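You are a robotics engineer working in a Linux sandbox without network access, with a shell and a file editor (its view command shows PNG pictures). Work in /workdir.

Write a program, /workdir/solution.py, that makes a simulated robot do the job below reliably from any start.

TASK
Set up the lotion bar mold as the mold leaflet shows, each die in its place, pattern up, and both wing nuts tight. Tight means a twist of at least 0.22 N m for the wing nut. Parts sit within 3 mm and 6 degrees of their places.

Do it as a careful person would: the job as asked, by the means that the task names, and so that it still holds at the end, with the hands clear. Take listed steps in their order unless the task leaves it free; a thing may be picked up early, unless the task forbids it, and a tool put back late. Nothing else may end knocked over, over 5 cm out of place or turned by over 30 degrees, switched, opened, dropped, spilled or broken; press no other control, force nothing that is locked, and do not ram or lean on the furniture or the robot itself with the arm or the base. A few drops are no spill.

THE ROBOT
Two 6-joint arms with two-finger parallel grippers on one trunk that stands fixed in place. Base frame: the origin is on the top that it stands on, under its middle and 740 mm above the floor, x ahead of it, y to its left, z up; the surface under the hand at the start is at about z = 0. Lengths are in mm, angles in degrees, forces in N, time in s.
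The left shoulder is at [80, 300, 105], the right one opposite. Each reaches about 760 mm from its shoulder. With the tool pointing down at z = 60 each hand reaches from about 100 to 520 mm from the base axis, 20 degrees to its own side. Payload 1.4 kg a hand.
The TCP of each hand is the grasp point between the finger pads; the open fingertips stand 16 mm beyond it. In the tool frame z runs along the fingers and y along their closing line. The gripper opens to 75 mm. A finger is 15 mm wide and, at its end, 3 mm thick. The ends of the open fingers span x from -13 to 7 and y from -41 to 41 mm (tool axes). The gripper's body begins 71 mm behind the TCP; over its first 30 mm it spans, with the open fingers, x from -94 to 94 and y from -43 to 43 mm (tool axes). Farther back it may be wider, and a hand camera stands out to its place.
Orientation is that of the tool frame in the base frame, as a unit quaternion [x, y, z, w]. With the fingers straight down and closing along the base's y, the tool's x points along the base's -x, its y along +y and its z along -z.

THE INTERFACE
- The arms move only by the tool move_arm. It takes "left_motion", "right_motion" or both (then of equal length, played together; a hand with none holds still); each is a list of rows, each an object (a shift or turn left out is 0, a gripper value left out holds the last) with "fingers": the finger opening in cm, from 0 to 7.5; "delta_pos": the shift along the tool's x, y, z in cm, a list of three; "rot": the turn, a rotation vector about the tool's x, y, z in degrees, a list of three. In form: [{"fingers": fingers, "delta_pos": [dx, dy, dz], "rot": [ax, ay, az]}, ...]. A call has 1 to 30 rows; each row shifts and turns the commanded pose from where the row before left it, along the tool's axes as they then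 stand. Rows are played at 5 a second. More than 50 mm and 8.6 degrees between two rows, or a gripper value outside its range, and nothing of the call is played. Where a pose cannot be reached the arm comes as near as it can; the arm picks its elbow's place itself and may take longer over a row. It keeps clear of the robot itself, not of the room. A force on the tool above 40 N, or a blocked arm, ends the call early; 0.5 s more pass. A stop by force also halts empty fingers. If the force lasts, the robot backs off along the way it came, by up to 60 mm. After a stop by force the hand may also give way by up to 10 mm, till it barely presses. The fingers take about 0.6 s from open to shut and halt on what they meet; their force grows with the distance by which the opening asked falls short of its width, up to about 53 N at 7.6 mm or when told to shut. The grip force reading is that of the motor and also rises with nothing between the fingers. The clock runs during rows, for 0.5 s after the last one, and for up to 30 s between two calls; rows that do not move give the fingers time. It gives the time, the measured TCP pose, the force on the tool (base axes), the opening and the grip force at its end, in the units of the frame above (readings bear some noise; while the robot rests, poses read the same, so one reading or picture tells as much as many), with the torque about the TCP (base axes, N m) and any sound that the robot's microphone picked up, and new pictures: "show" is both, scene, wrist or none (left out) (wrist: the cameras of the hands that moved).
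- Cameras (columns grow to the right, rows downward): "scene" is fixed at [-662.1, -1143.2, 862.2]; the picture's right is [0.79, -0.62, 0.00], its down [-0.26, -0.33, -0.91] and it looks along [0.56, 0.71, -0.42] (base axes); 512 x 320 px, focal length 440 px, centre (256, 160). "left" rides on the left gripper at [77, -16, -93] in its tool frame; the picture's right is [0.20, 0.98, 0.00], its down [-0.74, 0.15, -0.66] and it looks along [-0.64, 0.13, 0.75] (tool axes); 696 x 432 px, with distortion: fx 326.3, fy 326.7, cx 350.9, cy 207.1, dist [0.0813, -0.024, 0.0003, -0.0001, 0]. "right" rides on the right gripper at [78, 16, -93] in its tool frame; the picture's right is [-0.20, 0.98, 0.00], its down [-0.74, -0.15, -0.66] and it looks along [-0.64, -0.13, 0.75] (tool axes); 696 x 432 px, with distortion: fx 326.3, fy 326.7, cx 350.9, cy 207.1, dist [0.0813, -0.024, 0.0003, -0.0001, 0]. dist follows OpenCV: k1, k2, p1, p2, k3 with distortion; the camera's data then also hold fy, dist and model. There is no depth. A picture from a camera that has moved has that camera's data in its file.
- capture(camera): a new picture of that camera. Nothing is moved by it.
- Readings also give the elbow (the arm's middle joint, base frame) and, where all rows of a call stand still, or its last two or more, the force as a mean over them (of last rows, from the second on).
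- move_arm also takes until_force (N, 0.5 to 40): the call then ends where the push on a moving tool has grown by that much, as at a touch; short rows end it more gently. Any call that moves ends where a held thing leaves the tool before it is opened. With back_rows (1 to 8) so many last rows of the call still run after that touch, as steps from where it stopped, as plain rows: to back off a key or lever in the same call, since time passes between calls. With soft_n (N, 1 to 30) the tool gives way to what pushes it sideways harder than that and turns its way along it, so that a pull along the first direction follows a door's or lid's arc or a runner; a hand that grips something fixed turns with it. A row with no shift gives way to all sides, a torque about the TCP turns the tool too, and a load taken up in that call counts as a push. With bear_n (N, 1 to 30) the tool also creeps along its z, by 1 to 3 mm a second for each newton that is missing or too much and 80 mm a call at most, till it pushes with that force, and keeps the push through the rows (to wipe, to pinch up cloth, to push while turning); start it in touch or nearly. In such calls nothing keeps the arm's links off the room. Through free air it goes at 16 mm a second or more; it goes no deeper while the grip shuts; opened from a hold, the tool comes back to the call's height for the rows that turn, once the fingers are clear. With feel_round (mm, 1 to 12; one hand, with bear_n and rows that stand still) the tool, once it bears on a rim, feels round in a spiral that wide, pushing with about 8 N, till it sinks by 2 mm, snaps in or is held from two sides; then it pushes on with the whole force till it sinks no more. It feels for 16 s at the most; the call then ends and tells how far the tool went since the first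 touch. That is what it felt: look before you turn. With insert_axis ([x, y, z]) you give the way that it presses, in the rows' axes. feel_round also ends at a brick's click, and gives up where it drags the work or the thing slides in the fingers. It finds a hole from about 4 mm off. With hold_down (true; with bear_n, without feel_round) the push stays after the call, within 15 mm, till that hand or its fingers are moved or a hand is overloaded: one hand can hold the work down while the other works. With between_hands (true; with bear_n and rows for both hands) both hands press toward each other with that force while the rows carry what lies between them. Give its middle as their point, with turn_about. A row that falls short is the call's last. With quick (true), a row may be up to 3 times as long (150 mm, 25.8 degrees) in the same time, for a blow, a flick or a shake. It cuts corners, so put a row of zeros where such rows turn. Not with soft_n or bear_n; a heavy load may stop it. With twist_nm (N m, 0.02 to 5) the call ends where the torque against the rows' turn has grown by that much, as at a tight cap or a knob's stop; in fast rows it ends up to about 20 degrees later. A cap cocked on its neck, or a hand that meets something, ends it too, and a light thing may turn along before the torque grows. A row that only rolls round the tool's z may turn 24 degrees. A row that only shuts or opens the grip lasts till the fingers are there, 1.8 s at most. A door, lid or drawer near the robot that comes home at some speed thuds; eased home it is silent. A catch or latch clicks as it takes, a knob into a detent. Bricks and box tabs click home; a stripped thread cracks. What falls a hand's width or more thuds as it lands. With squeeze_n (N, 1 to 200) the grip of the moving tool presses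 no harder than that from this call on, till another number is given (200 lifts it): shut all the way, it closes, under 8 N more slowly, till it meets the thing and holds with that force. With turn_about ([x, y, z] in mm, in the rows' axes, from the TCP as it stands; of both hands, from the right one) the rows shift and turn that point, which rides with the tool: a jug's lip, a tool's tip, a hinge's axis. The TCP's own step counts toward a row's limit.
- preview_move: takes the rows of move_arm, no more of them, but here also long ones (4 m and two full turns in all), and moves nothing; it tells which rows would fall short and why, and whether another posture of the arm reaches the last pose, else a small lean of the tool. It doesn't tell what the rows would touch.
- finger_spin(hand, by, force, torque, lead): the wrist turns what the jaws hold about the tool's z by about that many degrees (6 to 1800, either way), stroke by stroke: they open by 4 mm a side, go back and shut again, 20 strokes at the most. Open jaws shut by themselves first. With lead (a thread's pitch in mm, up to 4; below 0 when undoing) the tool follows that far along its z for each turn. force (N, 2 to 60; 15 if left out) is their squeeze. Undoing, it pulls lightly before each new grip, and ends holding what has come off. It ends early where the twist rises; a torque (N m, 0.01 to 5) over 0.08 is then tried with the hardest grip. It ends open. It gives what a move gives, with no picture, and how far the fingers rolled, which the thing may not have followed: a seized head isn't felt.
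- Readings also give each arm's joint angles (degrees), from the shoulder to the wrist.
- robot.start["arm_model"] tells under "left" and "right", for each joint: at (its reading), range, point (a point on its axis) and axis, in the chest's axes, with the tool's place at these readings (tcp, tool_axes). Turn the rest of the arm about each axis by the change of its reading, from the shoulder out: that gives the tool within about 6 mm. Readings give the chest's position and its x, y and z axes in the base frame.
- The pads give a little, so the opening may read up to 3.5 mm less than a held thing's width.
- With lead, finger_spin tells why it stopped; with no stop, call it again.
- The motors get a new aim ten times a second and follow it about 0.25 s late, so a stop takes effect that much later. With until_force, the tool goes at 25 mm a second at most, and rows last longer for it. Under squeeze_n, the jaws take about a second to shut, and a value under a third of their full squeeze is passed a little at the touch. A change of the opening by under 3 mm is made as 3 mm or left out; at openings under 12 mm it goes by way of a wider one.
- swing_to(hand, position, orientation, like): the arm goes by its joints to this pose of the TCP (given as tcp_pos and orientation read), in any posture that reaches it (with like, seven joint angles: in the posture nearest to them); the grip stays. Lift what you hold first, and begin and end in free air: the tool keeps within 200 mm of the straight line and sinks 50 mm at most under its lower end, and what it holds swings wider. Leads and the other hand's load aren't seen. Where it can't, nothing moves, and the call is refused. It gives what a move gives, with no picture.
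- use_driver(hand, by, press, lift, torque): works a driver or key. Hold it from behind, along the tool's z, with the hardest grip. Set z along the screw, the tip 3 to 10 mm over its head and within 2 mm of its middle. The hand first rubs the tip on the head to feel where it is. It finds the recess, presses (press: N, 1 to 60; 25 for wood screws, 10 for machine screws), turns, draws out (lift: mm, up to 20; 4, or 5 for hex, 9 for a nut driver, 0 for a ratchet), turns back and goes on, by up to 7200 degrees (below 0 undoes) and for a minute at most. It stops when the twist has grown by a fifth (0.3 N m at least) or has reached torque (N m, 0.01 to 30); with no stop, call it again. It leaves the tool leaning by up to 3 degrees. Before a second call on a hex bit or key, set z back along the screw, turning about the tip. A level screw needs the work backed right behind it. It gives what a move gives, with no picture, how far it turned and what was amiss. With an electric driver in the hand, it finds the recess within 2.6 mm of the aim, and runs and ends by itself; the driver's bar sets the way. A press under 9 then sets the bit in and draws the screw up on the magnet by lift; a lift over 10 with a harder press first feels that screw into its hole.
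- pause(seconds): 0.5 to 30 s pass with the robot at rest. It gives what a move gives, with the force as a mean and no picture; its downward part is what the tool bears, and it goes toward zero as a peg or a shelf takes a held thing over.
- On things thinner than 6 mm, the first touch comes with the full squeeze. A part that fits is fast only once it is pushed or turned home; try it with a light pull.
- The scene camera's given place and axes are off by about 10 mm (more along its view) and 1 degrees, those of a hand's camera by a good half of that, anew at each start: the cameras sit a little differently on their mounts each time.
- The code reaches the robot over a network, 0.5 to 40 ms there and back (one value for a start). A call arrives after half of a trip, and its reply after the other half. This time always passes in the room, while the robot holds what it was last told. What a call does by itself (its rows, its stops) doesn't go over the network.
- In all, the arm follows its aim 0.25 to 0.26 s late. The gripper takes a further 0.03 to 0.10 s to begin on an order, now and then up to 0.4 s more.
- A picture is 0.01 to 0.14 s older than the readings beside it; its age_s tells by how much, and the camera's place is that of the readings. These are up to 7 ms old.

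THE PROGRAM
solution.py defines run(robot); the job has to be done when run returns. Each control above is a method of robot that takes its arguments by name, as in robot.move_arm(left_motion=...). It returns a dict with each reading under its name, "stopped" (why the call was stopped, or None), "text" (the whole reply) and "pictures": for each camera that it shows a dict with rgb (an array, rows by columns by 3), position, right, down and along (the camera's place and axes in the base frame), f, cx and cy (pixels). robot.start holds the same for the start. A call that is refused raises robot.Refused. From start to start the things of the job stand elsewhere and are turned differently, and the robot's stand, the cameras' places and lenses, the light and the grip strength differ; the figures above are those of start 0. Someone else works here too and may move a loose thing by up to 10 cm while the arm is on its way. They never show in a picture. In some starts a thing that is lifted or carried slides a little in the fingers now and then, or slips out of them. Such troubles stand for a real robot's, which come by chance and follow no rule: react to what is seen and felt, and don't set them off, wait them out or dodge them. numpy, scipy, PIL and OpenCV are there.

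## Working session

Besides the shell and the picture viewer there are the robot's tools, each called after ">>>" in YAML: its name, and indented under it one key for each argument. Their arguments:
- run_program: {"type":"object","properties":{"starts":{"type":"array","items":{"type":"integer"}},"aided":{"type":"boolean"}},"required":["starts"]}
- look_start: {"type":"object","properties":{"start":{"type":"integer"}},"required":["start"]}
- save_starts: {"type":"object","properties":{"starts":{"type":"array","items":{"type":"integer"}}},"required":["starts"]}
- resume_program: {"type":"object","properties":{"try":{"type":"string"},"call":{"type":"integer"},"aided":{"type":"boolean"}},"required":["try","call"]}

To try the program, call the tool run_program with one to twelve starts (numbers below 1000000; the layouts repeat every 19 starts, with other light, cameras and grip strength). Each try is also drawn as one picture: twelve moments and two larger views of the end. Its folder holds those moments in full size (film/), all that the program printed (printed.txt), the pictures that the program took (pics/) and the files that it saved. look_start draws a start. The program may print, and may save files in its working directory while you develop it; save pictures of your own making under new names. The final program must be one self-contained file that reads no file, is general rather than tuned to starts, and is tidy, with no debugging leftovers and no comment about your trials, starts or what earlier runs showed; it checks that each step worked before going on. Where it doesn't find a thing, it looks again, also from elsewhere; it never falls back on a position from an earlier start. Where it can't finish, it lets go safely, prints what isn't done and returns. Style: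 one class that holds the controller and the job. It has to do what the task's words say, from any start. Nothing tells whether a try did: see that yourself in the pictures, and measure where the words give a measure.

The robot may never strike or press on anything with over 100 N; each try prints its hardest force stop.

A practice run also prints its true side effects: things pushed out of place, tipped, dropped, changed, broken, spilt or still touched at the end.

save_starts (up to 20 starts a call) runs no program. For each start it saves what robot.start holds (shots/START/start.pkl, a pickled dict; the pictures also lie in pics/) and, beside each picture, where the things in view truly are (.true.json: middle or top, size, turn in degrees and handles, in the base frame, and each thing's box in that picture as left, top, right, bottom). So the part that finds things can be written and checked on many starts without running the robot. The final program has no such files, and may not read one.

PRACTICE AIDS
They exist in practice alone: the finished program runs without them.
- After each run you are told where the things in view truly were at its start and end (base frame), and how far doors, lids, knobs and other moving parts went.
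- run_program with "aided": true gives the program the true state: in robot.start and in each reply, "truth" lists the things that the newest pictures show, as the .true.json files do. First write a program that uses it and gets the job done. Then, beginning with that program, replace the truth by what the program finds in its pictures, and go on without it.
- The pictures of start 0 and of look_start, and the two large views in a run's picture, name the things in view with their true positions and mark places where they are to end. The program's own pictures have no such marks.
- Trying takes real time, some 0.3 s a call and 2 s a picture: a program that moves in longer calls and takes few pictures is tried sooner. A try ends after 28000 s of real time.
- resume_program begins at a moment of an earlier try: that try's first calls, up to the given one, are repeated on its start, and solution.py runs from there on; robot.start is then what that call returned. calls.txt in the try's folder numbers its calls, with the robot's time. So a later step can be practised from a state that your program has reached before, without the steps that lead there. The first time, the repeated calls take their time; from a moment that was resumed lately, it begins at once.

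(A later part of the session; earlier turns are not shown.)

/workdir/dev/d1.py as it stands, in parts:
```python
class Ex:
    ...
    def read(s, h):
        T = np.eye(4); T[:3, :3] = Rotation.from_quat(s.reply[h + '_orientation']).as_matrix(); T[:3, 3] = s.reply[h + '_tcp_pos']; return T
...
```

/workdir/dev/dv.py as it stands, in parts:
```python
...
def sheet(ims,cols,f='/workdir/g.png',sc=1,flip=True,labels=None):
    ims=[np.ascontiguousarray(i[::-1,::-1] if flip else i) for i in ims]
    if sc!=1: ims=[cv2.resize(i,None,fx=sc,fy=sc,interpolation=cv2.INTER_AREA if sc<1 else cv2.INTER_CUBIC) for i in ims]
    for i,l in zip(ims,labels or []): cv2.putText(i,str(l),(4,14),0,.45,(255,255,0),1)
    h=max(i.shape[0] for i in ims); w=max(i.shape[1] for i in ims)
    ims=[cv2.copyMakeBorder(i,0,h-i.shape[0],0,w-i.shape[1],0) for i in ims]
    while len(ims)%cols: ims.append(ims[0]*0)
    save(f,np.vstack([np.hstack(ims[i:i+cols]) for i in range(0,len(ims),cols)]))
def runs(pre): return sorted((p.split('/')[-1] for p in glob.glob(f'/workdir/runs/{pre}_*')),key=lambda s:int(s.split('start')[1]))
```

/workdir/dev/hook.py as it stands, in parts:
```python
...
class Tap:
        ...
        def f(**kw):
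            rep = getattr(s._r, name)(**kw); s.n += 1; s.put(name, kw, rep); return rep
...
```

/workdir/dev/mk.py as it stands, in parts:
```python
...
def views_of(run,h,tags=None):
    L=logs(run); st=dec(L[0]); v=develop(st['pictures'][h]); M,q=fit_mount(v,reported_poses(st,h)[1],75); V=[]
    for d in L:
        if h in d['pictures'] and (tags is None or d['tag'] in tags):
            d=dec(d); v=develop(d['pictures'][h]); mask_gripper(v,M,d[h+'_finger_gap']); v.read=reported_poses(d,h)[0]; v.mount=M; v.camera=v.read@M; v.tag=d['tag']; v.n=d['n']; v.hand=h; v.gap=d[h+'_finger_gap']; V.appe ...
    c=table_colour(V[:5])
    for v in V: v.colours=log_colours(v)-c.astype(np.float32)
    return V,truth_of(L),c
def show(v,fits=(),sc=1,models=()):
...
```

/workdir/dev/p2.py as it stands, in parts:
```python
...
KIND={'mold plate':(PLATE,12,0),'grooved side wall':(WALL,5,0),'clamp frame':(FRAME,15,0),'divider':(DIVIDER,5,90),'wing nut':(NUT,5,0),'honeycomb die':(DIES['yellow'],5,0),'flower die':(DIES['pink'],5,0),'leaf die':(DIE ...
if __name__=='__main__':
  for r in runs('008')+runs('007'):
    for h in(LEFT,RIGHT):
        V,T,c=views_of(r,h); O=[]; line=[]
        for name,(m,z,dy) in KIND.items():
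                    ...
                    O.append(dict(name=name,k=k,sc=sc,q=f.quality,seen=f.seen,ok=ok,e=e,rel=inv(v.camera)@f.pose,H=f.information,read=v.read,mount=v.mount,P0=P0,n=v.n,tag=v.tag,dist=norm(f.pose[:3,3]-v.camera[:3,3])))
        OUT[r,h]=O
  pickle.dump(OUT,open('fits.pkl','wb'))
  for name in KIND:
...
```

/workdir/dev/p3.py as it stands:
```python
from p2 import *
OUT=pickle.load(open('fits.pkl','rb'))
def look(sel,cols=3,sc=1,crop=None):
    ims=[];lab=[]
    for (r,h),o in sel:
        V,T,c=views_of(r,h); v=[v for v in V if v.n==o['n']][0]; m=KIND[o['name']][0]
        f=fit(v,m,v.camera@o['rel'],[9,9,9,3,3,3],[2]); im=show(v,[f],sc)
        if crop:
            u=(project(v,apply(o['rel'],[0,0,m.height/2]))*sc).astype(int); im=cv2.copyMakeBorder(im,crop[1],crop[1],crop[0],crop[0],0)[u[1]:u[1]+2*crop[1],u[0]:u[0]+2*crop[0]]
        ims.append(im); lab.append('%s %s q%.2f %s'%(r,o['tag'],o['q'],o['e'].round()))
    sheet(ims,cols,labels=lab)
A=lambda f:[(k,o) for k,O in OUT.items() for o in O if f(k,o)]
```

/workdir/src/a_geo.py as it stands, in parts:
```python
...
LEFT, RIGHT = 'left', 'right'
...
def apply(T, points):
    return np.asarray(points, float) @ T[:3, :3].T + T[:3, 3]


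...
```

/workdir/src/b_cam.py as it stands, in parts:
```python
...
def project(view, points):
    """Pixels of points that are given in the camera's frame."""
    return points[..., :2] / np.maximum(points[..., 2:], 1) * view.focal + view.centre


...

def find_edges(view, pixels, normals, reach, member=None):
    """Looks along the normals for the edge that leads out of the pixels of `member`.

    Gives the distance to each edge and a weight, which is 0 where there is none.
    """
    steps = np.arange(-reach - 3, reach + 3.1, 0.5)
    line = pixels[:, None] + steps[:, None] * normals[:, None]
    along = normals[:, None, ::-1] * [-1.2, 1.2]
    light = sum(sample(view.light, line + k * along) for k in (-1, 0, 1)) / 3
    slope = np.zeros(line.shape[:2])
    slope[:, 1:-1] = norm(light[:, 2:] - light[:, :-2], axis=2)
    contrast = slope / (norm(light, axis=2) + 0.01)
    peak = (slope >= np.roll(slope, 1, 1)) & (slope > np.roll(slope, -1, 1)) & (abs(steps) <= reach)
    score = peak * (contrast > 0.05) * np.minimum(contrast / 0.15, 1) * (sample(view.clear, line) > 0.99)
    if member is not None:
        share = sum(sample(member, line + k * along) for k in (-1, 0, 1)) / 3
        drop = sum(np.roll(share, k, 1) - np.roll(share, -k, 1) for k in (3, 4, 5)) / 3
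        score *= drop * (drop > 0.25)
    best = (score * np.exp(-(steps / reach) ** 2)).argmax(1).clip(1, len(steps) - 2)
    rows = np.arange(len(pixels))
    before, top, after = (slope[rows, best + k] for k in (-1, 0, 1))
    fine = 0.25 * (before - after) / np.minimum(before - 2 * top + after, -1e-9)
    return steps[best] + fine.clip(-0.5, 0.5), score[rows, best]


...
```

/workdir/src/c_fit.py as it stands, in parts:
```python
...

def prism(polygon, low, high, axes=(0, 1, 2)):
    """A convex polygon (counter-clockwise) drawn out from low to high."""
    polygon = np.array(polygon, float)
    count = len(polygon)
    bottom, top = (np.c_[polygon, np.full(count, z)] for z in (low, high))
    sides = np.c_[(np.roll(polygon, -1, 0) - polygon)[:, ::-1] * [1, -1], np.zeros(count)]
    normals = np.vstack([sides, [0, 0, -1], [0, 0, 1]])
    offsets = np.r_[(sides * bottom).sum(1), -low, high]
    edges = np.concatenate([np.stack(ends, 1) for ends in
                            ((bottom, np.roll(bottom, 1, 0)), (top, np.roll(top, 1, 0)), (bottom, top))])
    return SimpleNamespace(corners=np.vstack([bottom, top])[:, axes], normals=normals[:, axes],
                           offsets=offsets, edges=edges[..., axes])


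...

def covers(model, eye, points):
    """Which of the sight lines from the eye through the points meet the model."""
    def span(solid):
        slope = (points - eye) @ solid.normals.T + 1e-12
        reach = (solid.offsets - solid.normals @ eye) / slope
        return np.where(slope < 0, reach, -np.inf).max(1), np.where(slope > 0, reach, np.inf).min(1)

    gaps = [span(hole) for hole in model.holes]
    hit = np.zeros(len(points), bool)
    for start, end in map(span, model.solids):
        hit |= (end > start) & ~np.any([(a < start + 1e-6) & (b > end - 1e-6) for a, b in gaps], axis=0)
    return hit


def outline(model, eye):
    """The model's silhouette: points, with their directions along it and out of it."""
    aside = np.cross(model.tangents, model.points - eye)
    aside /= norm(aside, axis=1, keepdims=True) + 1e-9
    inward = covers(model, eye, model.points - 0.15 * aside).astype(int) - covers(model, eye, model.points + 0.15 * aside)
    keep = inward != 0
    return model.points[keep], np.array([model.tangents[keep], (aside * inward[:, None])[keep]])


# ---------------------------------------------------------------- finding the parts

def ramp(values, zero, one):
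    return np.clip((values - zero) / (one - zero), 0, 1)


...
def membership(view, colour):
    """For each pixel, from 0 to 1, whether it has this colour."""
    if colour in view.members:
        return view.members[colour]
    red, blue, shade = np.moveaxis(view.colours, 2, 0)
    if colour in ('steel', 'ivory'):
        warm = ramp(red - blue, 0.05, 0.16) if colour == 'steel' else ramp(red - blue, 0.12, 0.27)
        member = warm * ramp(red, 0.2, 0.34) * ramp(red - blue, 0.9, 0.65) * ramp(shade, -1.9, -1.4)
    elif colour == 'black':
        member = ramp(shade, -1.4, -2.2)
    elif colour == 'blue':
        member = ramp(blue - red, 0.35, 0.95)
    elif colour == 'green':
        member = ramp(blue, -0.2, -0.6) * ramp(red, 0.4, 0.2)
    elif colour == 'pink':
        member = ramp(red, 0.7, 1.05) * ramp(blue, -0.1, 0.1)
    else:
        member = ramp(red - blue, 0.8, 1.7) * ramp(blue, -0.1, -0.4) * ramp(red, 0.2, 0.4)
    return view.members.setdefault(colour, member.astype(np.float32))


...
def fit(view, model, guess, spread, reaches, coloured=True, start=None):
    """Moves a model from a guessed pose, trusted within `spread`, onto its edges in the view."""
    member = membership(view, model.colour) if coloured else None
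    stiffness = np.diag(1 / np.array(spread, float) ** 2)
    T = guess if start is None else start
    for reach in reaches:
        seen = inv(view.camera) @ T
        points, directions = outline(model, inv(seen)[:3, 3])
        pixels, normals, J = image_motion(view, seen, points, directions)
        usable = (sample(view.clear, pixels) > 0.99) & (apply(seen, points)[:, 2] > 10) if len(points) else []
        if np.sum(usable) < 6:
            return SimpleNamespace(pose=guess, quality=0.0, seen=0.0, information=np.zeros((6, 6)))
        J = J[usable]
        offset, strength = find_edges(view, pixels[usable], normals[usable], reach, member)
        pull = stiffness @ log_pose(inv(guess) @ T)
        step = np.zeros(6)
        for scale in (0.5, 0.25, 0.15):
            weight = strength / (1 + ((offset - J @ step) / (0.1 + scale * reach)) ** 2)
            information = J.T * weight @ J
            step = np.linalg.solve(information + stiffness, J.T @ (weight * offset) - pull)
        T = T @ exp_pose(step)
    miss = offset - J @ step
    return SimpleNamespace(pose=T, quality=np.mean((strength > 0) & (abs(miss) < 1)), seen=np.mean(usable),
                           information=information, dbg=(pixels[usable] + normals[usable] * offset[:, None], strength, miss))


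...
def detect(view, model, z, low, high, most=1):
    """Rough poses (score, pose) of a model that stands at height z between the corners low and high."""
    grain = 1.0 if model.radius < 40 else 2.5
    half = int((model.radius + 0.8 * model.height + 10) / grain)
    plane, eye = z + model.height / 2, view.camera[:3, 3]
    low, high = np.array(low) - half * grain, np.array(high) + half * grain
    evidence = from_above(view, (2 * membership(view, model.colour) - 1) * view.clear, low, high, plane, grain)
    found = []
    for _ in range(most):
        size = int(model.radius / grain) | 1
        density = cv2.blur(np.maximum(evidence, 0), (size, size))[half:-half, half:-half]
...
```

View /workdir/g.png

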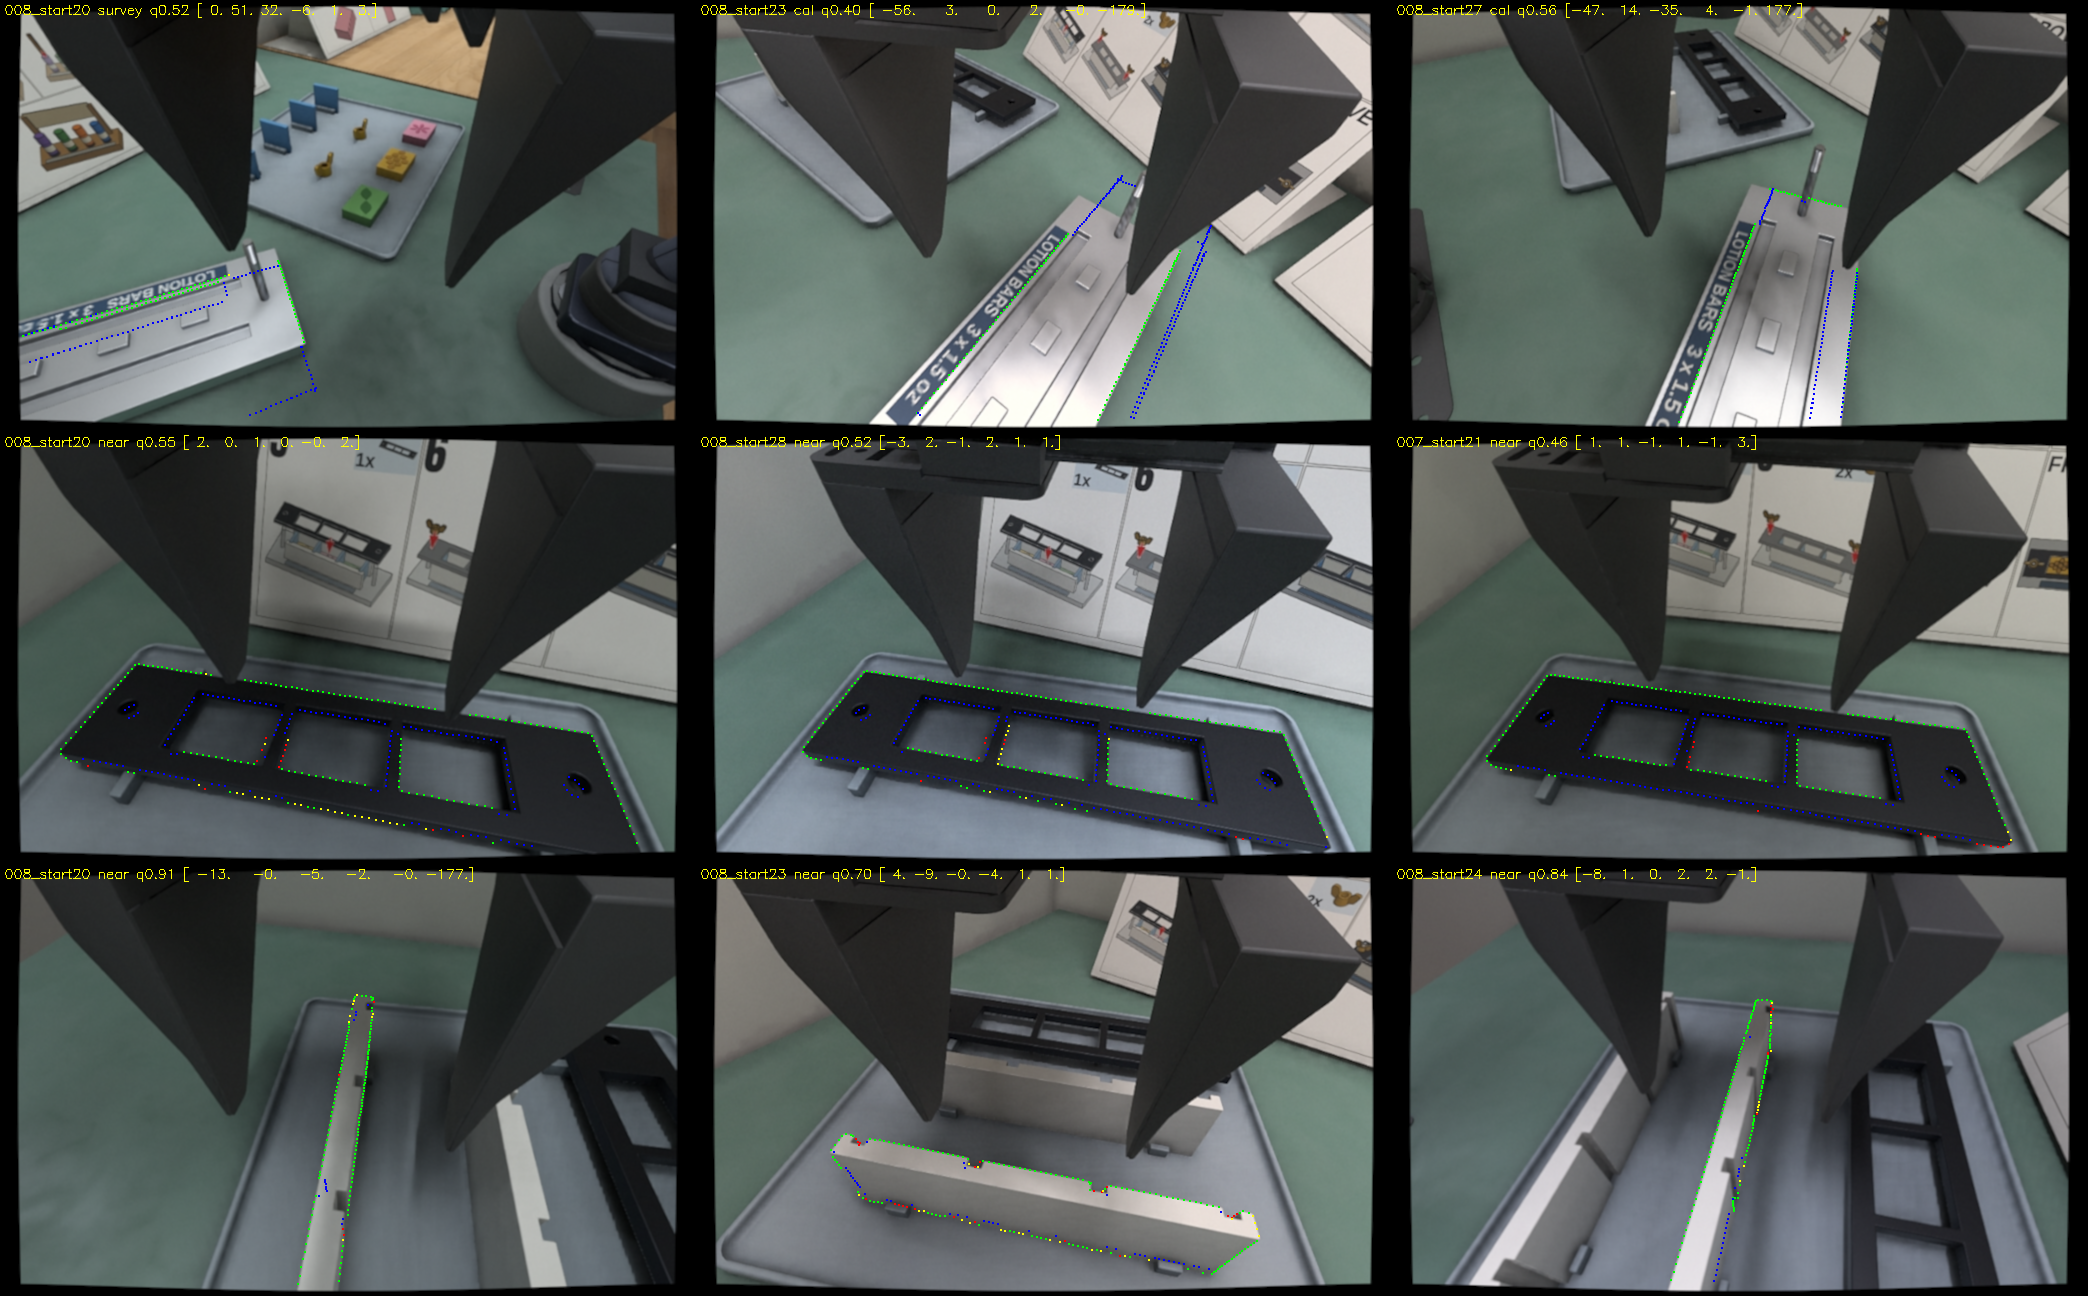

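```bash
cd /workdir/dev; python3 - <<'E'
from p3 import *
def zoom(sel,at,sc,w,h,g=.42,gain=1):
    (r,hd),o=sel; V,T,c=views_of(r,hd); v=[v for v in V if v.n==o['n']][0]; m=KIND[o['name']][0]
    v.light=v.light*gain; im=show(v,[],sc,[(m,v.camera@o['rel'])])
    u=(project(v,apply(o['rel'],at))*sc).astype(int); return cv2.copyMakeBorder(im,h,h,w,w,0)[u[1]:u[1]+2*h,u[0]:u[0]+2*w]
F=A(lambda k,o:o['name']=='clamp frame' and o['tag']=='near'); W=A(lambda k,o:'wall' in o['name'] and o['tag']=='near' and o['ok']); N=A(lambda k,o:'nut' in o['name'] and o['ok'] and o['dist']<185 and o['seen']>.95)
print(len(N))
ims=[zoom(F[6],[x,0,4],4,360,200,gain=8) for x in(-80,80)]+[zoom(W[7],[-55,0,40],4,360,200),zoom(W[7],[55,0,40],4,360,200)]
n=[zoom(s,[0,0,10],4,180,200,gain=1.5) for s in N[::3][:4]]
ims+=[np.hstack(n[:2]),np.hstack(n[2:])]
sheet(ims,2)
E
```

```text
1Traceback (most recent call last):
  File "<stdin>", line 10, in <module>
    return _nx.concatenate(arrs, 1, dtype=dtype, casting=casting)
           ~~~~~~~~~~~~~~~^^^^^^^^^^^^^^^^^^^^^^^^^^^^^^^^^^^^^^^
ValueError: need at least one array to concatenate
```

View /workdir/g.png

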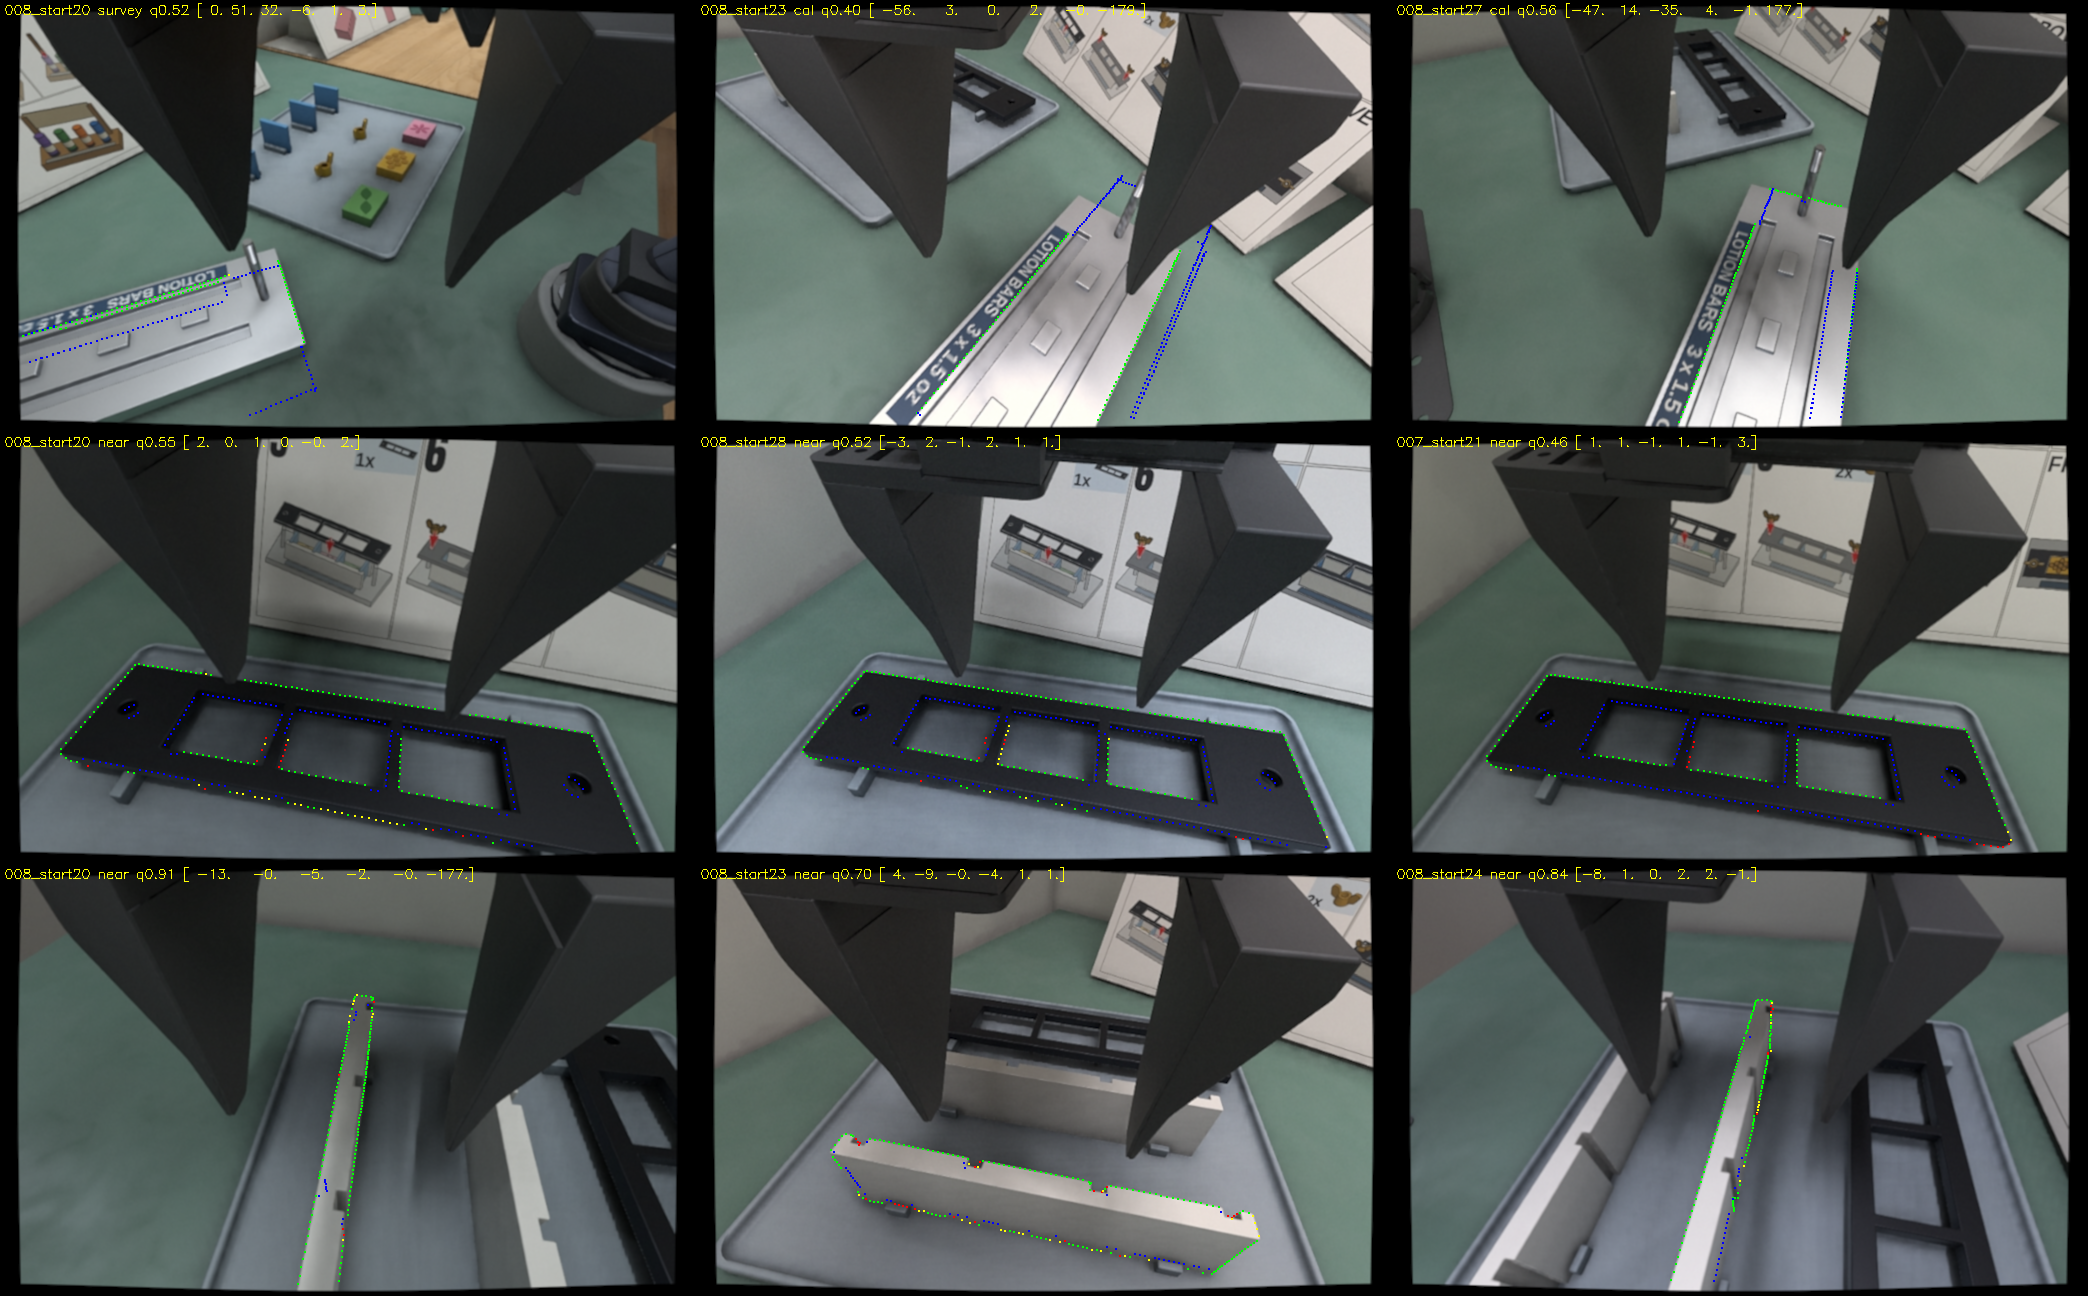

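```bash
cd /workdir/dev; cat >> p3.py <<'E'
def zoom(sel,at,sc,w,h,g=.42,gain=1):
    (r,hd),o=sel; V,T,c=views_of(r,hd); v=[v for v in V if v.n==o['n']][0]; m=KIND[o['name']][0]
    v.light=v.light*gain; im=show(v,[],sc,[(m,v.camera@o['rel'])])
    u=(project(v,apply(o['rel'],at))*sc).astype(int); return cv2.copyMakeBorder(im,h,h,w,w,0)[u[1]:u[1]+2*h,u[0]:u[0]+2*w]
E
rm ../g.png; python3 - <<'E'
from p3 import *
F=A(lambda k,o:o['name']=='clamp frame' and o['tag']=='near'); W=A(lambda k,o:'wall' in o['name'] and o['tag']=='near' and o['ok']); N=A(lambda k,o:'nut' in o['name'] and o['ok'] and o['seen']>.95)
N.sort(key=lambda s:s[1]['dist']); print([int(s[1]['dist']) for s in N[:16]])
ims=[zoom(F[6],[x,0,4],4,360,170,gain=8) for x in(-80,80)]+[zoom(W[7],[-55,0,40],4,360,170),zoom(W[7],[55,0,40],4,360,170)]
n=[zoom(s,[0,0,10],4,180,170,gain=1.5) for s in N[::4][:4]]
ims+=[np.hstack(n[:2]),np.hstack(n[2:])]
sheet(ims,2)
E
```

```text
[182, 185, 186, 188, 189, 189, 192, 192, 193, 194, 195, 195, 195, 196, 196, 197]
```

View /workdir/g.png

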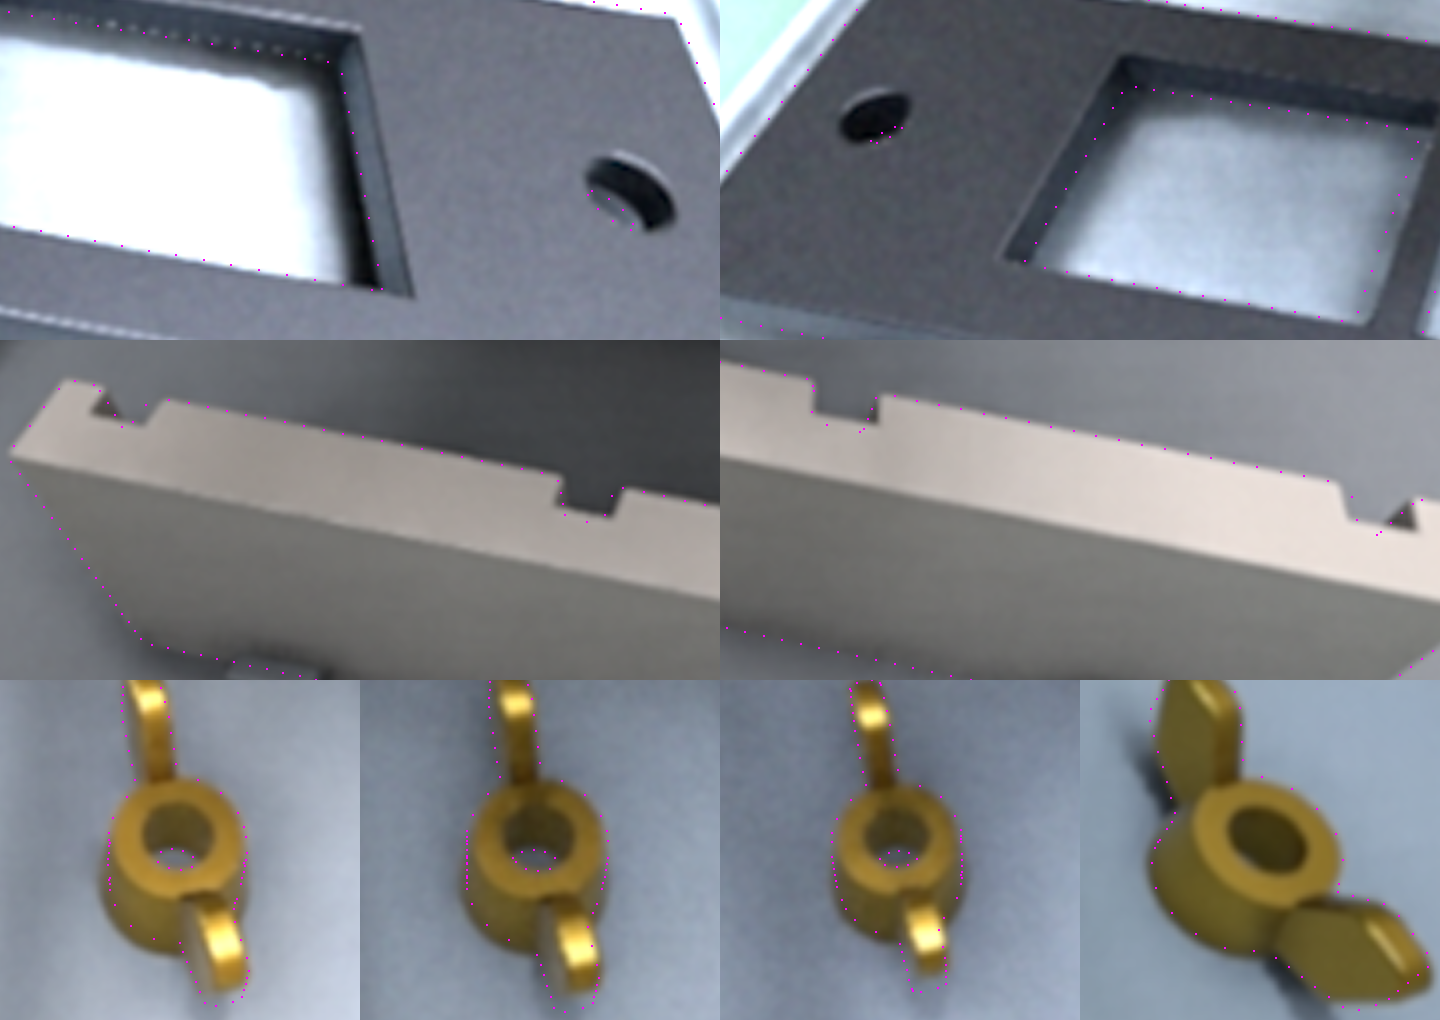

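```bash
cd /workdir; python3 - <<'E'
s=open('src/c_fit.py').read()
a=s.index('def prism'); b=s.index('def covers')
s=s[:a]+'''def prism(polygon, low, high, axes=(0, 1, 2), taper=1.0):
    """A convex polygon (counter-clockwise) drawn out from low to high, where it is smaller by `taper`."""
    polygon = np.array(polygon, float)
    bottom, top = (np.c_[polygon * k, np.full(len(polygon), z)] for z, k in ((low, 1), (high, taper)))
    sides = np.cross(np.roll(bottom, -1, 0) - bottom, top - bottom)
    normals = np.vstack([sides, [0, 0, -1], [0, 0, 1]])
    offsets = np.r_[(sides * bottom).sum(1), -low, high]
    edges = np.concatenate([np.stack(ends, 1) for ends in
                            ((bottom, np.roll(bottom, 1, 0)), (top, np.roll(top, 1, 0)), (bottom, top))])
    return SimpleNamespace(corners=np.vstack([bottom, top])[:, axes], normals=normals[:, axes],
                           offsets=offsets, edges=edges[..., axes])


def box(length, width, low, high, x=0.0, y=0.0):
    return prism(np.array([[-1, -1], [1, -1], [1, 1], [-1, 1]]) * [length / 2, width / 2] + [x, y], low, high)


def cylinder(radius, low, high, x=0.0, taper=1.0):
    turn = np.arange(16) * np.pi / 8
    return prism(np.c_[np.cos(turn), np.sin(turn)] * radius * 1.013 + [x, 0], low, high, taper=taper)


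def part(name, colour, solids, holes=(), period=180, spacing=2.0, face=None, lowest=-1.0):
    """A model of solids less holes, which looks the same again after a turn by `period`.

    It holds points along its edges from the height `lowest` up; `rim` marks those round its top face.
    """
    points, tangents = [], []
    for a, b in np.concatenate([solid.edges for solid in [*solids, *holes]]):
        count = max(1, round(norm(b - a) / spacing))
        points += [a + (k + 0.5) / count * (b - a) for k in range(count)]
        tangents += [(b - a) / norm(b - a)] * count
    points, tangents = np.array(points), np.array(tangents)
    points, tangents = points[points[:, 2] > lowest], tangents[points[:, 2] > lowest]
    corners = np.vstack([solid.corners for solid in solids])
    height = corners[:, 2].max()

    def material(spots):
        solid, hole = (np.any([(spots @ s.normals.T < s.offsets).all(1) for s in group], axis=0) for group in (solids, holes))
        return solid & ~hole

    aside, below = 0.15 * np.cross(tangents, [0, 0, 1]), points - [0, 0, 0.05]
    rim = (abs(points[:, 2] - (face or height)) < 0.01) & (material(below + aside) != material(below - aside))
    return SimpleNamespace(name=name, colour=colour, solids=solids, holes=holes, period=period, points=points,
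                           tangents=tangents, rim=rim, corners=corners, height=height,
                           radius=norm(corners[:, :2], axis=1).max())


# The plate's origin is the middle of its top face; its label lies toward -y. All other origins are underneath.
PLATE_TOP, TRAY_TOP, STUD_X, STUD_HEIGHT = 12.0, 5.0, 110.0, 73.0
SLOT_X = (-85.5, -28.5, 28.5, 85.5)
PLATE = part('plate', 'steel', [box(259.1, 99.4, -0.1, 0)], [box(170, 14, -0.1, 0, y=-40)], 360, 3)
PLATE_OUTLINE = part('plate', 'steel or label', PLATE.solids, spacing=3)
STUDS = part('studs', 'steel', [cylinder(4, 0, STUD_HEIGHT, x) for x in (-STUD_X, STUD_X)])
DIES = {colour: part(colour + ' die', colour, [box(48, 34, 0, 14)]) for colour in ('yellow', 'pink', 'green')}
WALL = part('wall', 'ivory', [box(186, 11, 0, 46)], [box(7, 4.5, 0, 46, x, 3.25) for x in SLOT_X], 360, lowest=4)
DIVIDER = part('divider', 'blue', [box(43, 6, 0, 40)])
FRAME = part('frame', 'black', [box(250, 58, 0, 8)],
             [box(50, 36, 0, 8, x) for x in (-57, 0, 57)] + [cylinder(4.8, 0, 8, x) for x in (-STUD_X, STUD_X)],
             spacing=3, lowest=7.9)
WING = np.array([[7, 2], [19.5, 9], [20.5, 18], [18.5, 21], [13, 19], [7, 11.9]])
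NUT = part('wing nut', 'yellow',
           [cylinder(9, 0, 12, taper=0.85)] + [prism(wing, -2, 2, (0, 2, 1)) for wing in (WING, WING[::-1] * [-1, 1])],
           [cylinder(4, 0, 12)], face=12)


'''+s[b:]
a=s.index('def outline'); b=s.index('# ---------------------------------------------------------------- finding')
s=s[:a]+'''def outline(model, eye, with_rim=False):
    """Points of the model's silhouette, their directions along it and out of it, and which are only rim."""
    aside = np.cross(model.tangents, model.points - eye)
    aside /= norm(aside, axis=1, keepdims=True) + 1e-9
    outward = covers(model, eye, model.points - 0.15 * aside).astype(int) - covers(model, eye, model.points + 0.15 * aside)
    keep = (outward != 0) | (model.rim & with_rim)
    aside[outward < 0] *= -1
    return model.points[keep], np.array([model.tangents[keep], aside[keep]]), outward[keep] == 0


'''+s[b:]
s=s.replace("""        points, directions = outline(model, inv(seen)[:3, 3])
""","""        points, directions, crease = outline(model, inv(seen)[:3, 3], reach <= 4)
""").replace("find_edges(view, pixels[usable], normals[usable], reach, member)","find_edges(view, pixels[usable], normals[usable], reach, member, crease[usable] | (not coloured))")
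s=s.replace("    member = membership(view, model.colour) if coloured else None\n","    member = membership(view, model.colour)\n")
s=s.replace("""    elif colour == 'black':""","""    elif colour == 'steel or label':
        member = np.maximum(membership(view, 'steel'), cv2.dilate(ramp(blue - red, 0.12, 0.3), np.ones((3, 3))))
    elif colour == 'black':""")
s=s.replace("dbg=(pixels[usable] + normals[usable] * offset[:, None], strength, miss))","dbg=(pixels[usable] + normals[usable] * offset[:, None] * (strength > 0)[:, None], strength, miss), dbg2=(points[usable], directions[0][usable], J))")
s=s.replace("""    grain = 1.0 if""","""    model = PLATE_OUTLINE if model is PLATE else model
    grain = 1.0 if""")
open('src/c_fit.py','w').write(s)
s=open('src/b_cam.py').read()
s=s.replace("def find_edges(view, pixels, normals, reach, member=None):","def find_edges(view, pixels, normals, reach, member=None, plain=None):")
s=s.replace("""    Gives the distance""","""    Where `plain` is set any edge will do. Gives the distance""")
s=s.replace("score *= drop * (drop > 0.25)","score *= np.where(plain[:, None], 0.7, drop * (drop > 0.25))")
open('src/b_cam.py','w').write(s)
E
cd dev; sed -i 's/V,T,c=views_of(r,h); O=\[\]; line=\[\]/V,T,c=views_of(r,h); O=[]; line=[]/' p2.py; python3 - <<'E'
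s=open('p2.py').read()
s=s.replace("""if __name__=='__main__':
  for r in runs('008')+runs('007'):
    for h in(LEFT,RIGHT):
""","""def job(a):
        r,h=a; cv2.setNumThreads(1)
""").replace("""        OUT[r,h]=O
""","""        return O
if __name__=='__main__':
  import multiprocessing as mp
  K=[(r,h) for r in runs('008')+runs('007') for h in(LEFT,RIGHT)]; OUT=dict(zip(K,mp.Pool(2).map(job,K,1)))
""")
open('p2.py','w').write(s)
E
export OMP_NUM_THREADS=1 OPENBLAS_NUM_THREADS=1; time python3 p2.py; cat > p4.py <<'E'
from p3 import *
# signed misses per edge group, in mm along the model axes
import sys
def groups(name,qmin,dmax,nmax=40):
    S=A(lambda k,o:o['name']==name and o['ok'] and o['q']>qmin and o['dist']<dmax)[:nmax]; m=KIND[name][0]; G={}; last=None
    for k,o in S:
        if k!=last: V=views_of(*k)[0]; last=k
        v=[v for v in V if v.n==o['n']][0]; f=fit(v,m,v.camera@o['rel'],[9,9,9,3,3,3],[3,2,2])
        for (p,t,J),s,e in zip(zip(*f.dbg2),f.dbg[1],f.dbg[2]):
            ax=abs(t).argmax()
            if s>0 and abs(t[ax])>.999:
                a=1 if ax==0 else 0 if ax==1 else 0
                if abs(J[a])>.7: G.setdefault(('xyz'[ax],'xy'[a],round(p[a],1),round(p[2],1) if ax<2 else round(p[1],1)),[]).append(e/J[a])
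    print(name,len(S),'; '.join('%s|%s=%g,%g:%+.2f'%(*k,np.median(g)) for k,g in sorted(G.items()) if len(g)>25))
if __name__=='__main__':
    groups('grooved side wall',.7,260); groups('clamp frame',.6,260); groups('divider',.8,210); groups('leaf die',.8,210); groups('mold plate',.9,260)
E
python3 p4.py
```

```text
mold plate True 155 score [0.46 0.59 0.77] q [0.61 0.84 0.98 0.99 1.   1.  ]
mold plate False 5 score [0.44 0.48 0.53] q [0.36 0.36 0.5  0.56 0.78 0.83]
grooved side wall True 85 score [0.45 0.62 0.88] q [0.55 0.77 0.86 0.92 0.95 0.98]
grooved side wall False 10 score [0.43 0.48 0.54] q [0.32 0.46 0.54 0.57 0.62 0.63]
clamp frame True 35 score [0.41 0.47 0.58] q [0.74 0.79 0.83 0.88 0.93 0.94]
divider True 572 score [0.51 0.72 0.82] q [0.75 0.85 0.91 0.95 0.97 1.  ]
divider False 14 score [0.41 0.51 0.84] q [0.5  0.64 0.83 0.94 0.98 0.99]
wing nut True 141 score [0.66 0.76 0.84] q [0.75 0.79 0.83 0.87 0.9  0.94]
wing nut False 269 score [0.41 0.46 0.5 ] q [0.17 0.22 0.25 0.3  0.36 0.43]
honeycomb die True 113 score [0.57 0.9  0.93] q [0.81 0.92 0.96 0.97 0.99 1.  ]
flower die True 79 score [0.46 0.87 0.93] q [0.83 0.9  0.95 0.98 1.   1.  ]
leaf die True 182 score [0.55 0.83 0.93] q [0.74 0.83 0.89 0.94 0.97 1.  ]
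leaf die False 4 score [0.48 0.55 0.63] q [0.49 0.52 0.65 0.8  0.88 0.91]
wall flips [   0. -200.    0.    0. -200.    0.    0.    0.    0.    0.    0.    0. -200.    0.   -0.    0.   -0.    0.   -0.   -0.   -0.    0.   -0.   -0.   -0.   -0. -200. -200.
   -0. -200.   -0. -200.    0.    0.    0.    0.    0.   -0.   -0.   -0.   -0.   -0.   -0.   -0.   -0.    0.    0.    0.   -0.   -0.   -0. -200.   -0.   -0.    0.   -0.
    0.   -0.    0.   -0. -200.   -0.   -0.   -0.   -0. -200.   -0.   -0.    0.    0.    0.    0.    0.    0.    0.    0. -200.]
grooved side wall 40 x|y=-5.5,46:+0.00; x|y=1,46:+0.39; x|y=5.5,46:-0.02; y|x=-93,46:-0.17; y|x=-89,46:+0.84; y|x=-82,46:+1.06; y|x=-32,46:+0.03; y|x=-25,46:+0.29; y|x=25,46:-0.37; y|x=32,46:-0.04; y|x=93,46:+0.17; z|x=-93,-5.5:+0.16; z|x=-93,5.5:-0.00; z|x=-89,5.5:+0.50; z|x=-32,5.5:-0.27; z|x=32,5.5:+0.12; z|x=89,5.5:-0.80; z|x=93,-5.5:-0.04
clamp frame 15 x|y=-29,8:+0.02; x|y=-18,8:-0.01; x|y=18,8:+0.06; x|y=29,8:-0.03; y|x=-125,8:-0.09; y|x=-82,8:+0.29; y|x=-32,8:+0.93; y|x=-25,8:+0.07; y|x=25,8:-0.00; y|x=32,8:-0.81; y|x=82,8:-0.57; y|x=125,8:-0.01
divider 40 x|y=-3,0:+0.00; x|y=-3,40:+0.13; x|y=3,0:+0.00; x|y=3,40:-0.14; y|x=-21.5,0:-0.05; y|x=-21.5,40:-0.09; y|x=21.5,40:+0.13; z|x=-21.5,-3:-0.01; z|x=-21.5,3:-0.00; z|x=21.5,-3:+0.03
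leaf die 24 x|y=-17,0:-0.26; x|y=-17,14:-0.03; x|y=17,0:-0.02; x|y=17,14:+0.03; y|x=-24,0:+0.09; y|x=-24,14:-0.02; y|x=24,14:-0.05; z|x=-24,-17:-0.11; z|x=-24,17:+0.01
mold plate 40 x|y=-49.7,-0.1:+0.03; x|y=-49.7,0:+0.08; x|y=-47,-0.1:-0.06; x|y=-47,0:-0.02; x|y=-33,-0.1:-0.04; x|y=-33,0:-0.01; x|y=49.7,-0.1:+0.01; x|y=49.7,0:-0.00; y|x=-129.6,-0.1:+0.00; y|x=-129.6,0:+0.08; y|x=-85,-0.1:-0.16; y|x=-85,0:-0.09; y|x=85,-0.1:+0.30; y|x=85,0:+0.23; y|x=129.6,-0.1:+0.01; y|x=129.6,0:-0.07
real	1m8.251s
user	2m8.558s
sys	0m2.985s
```

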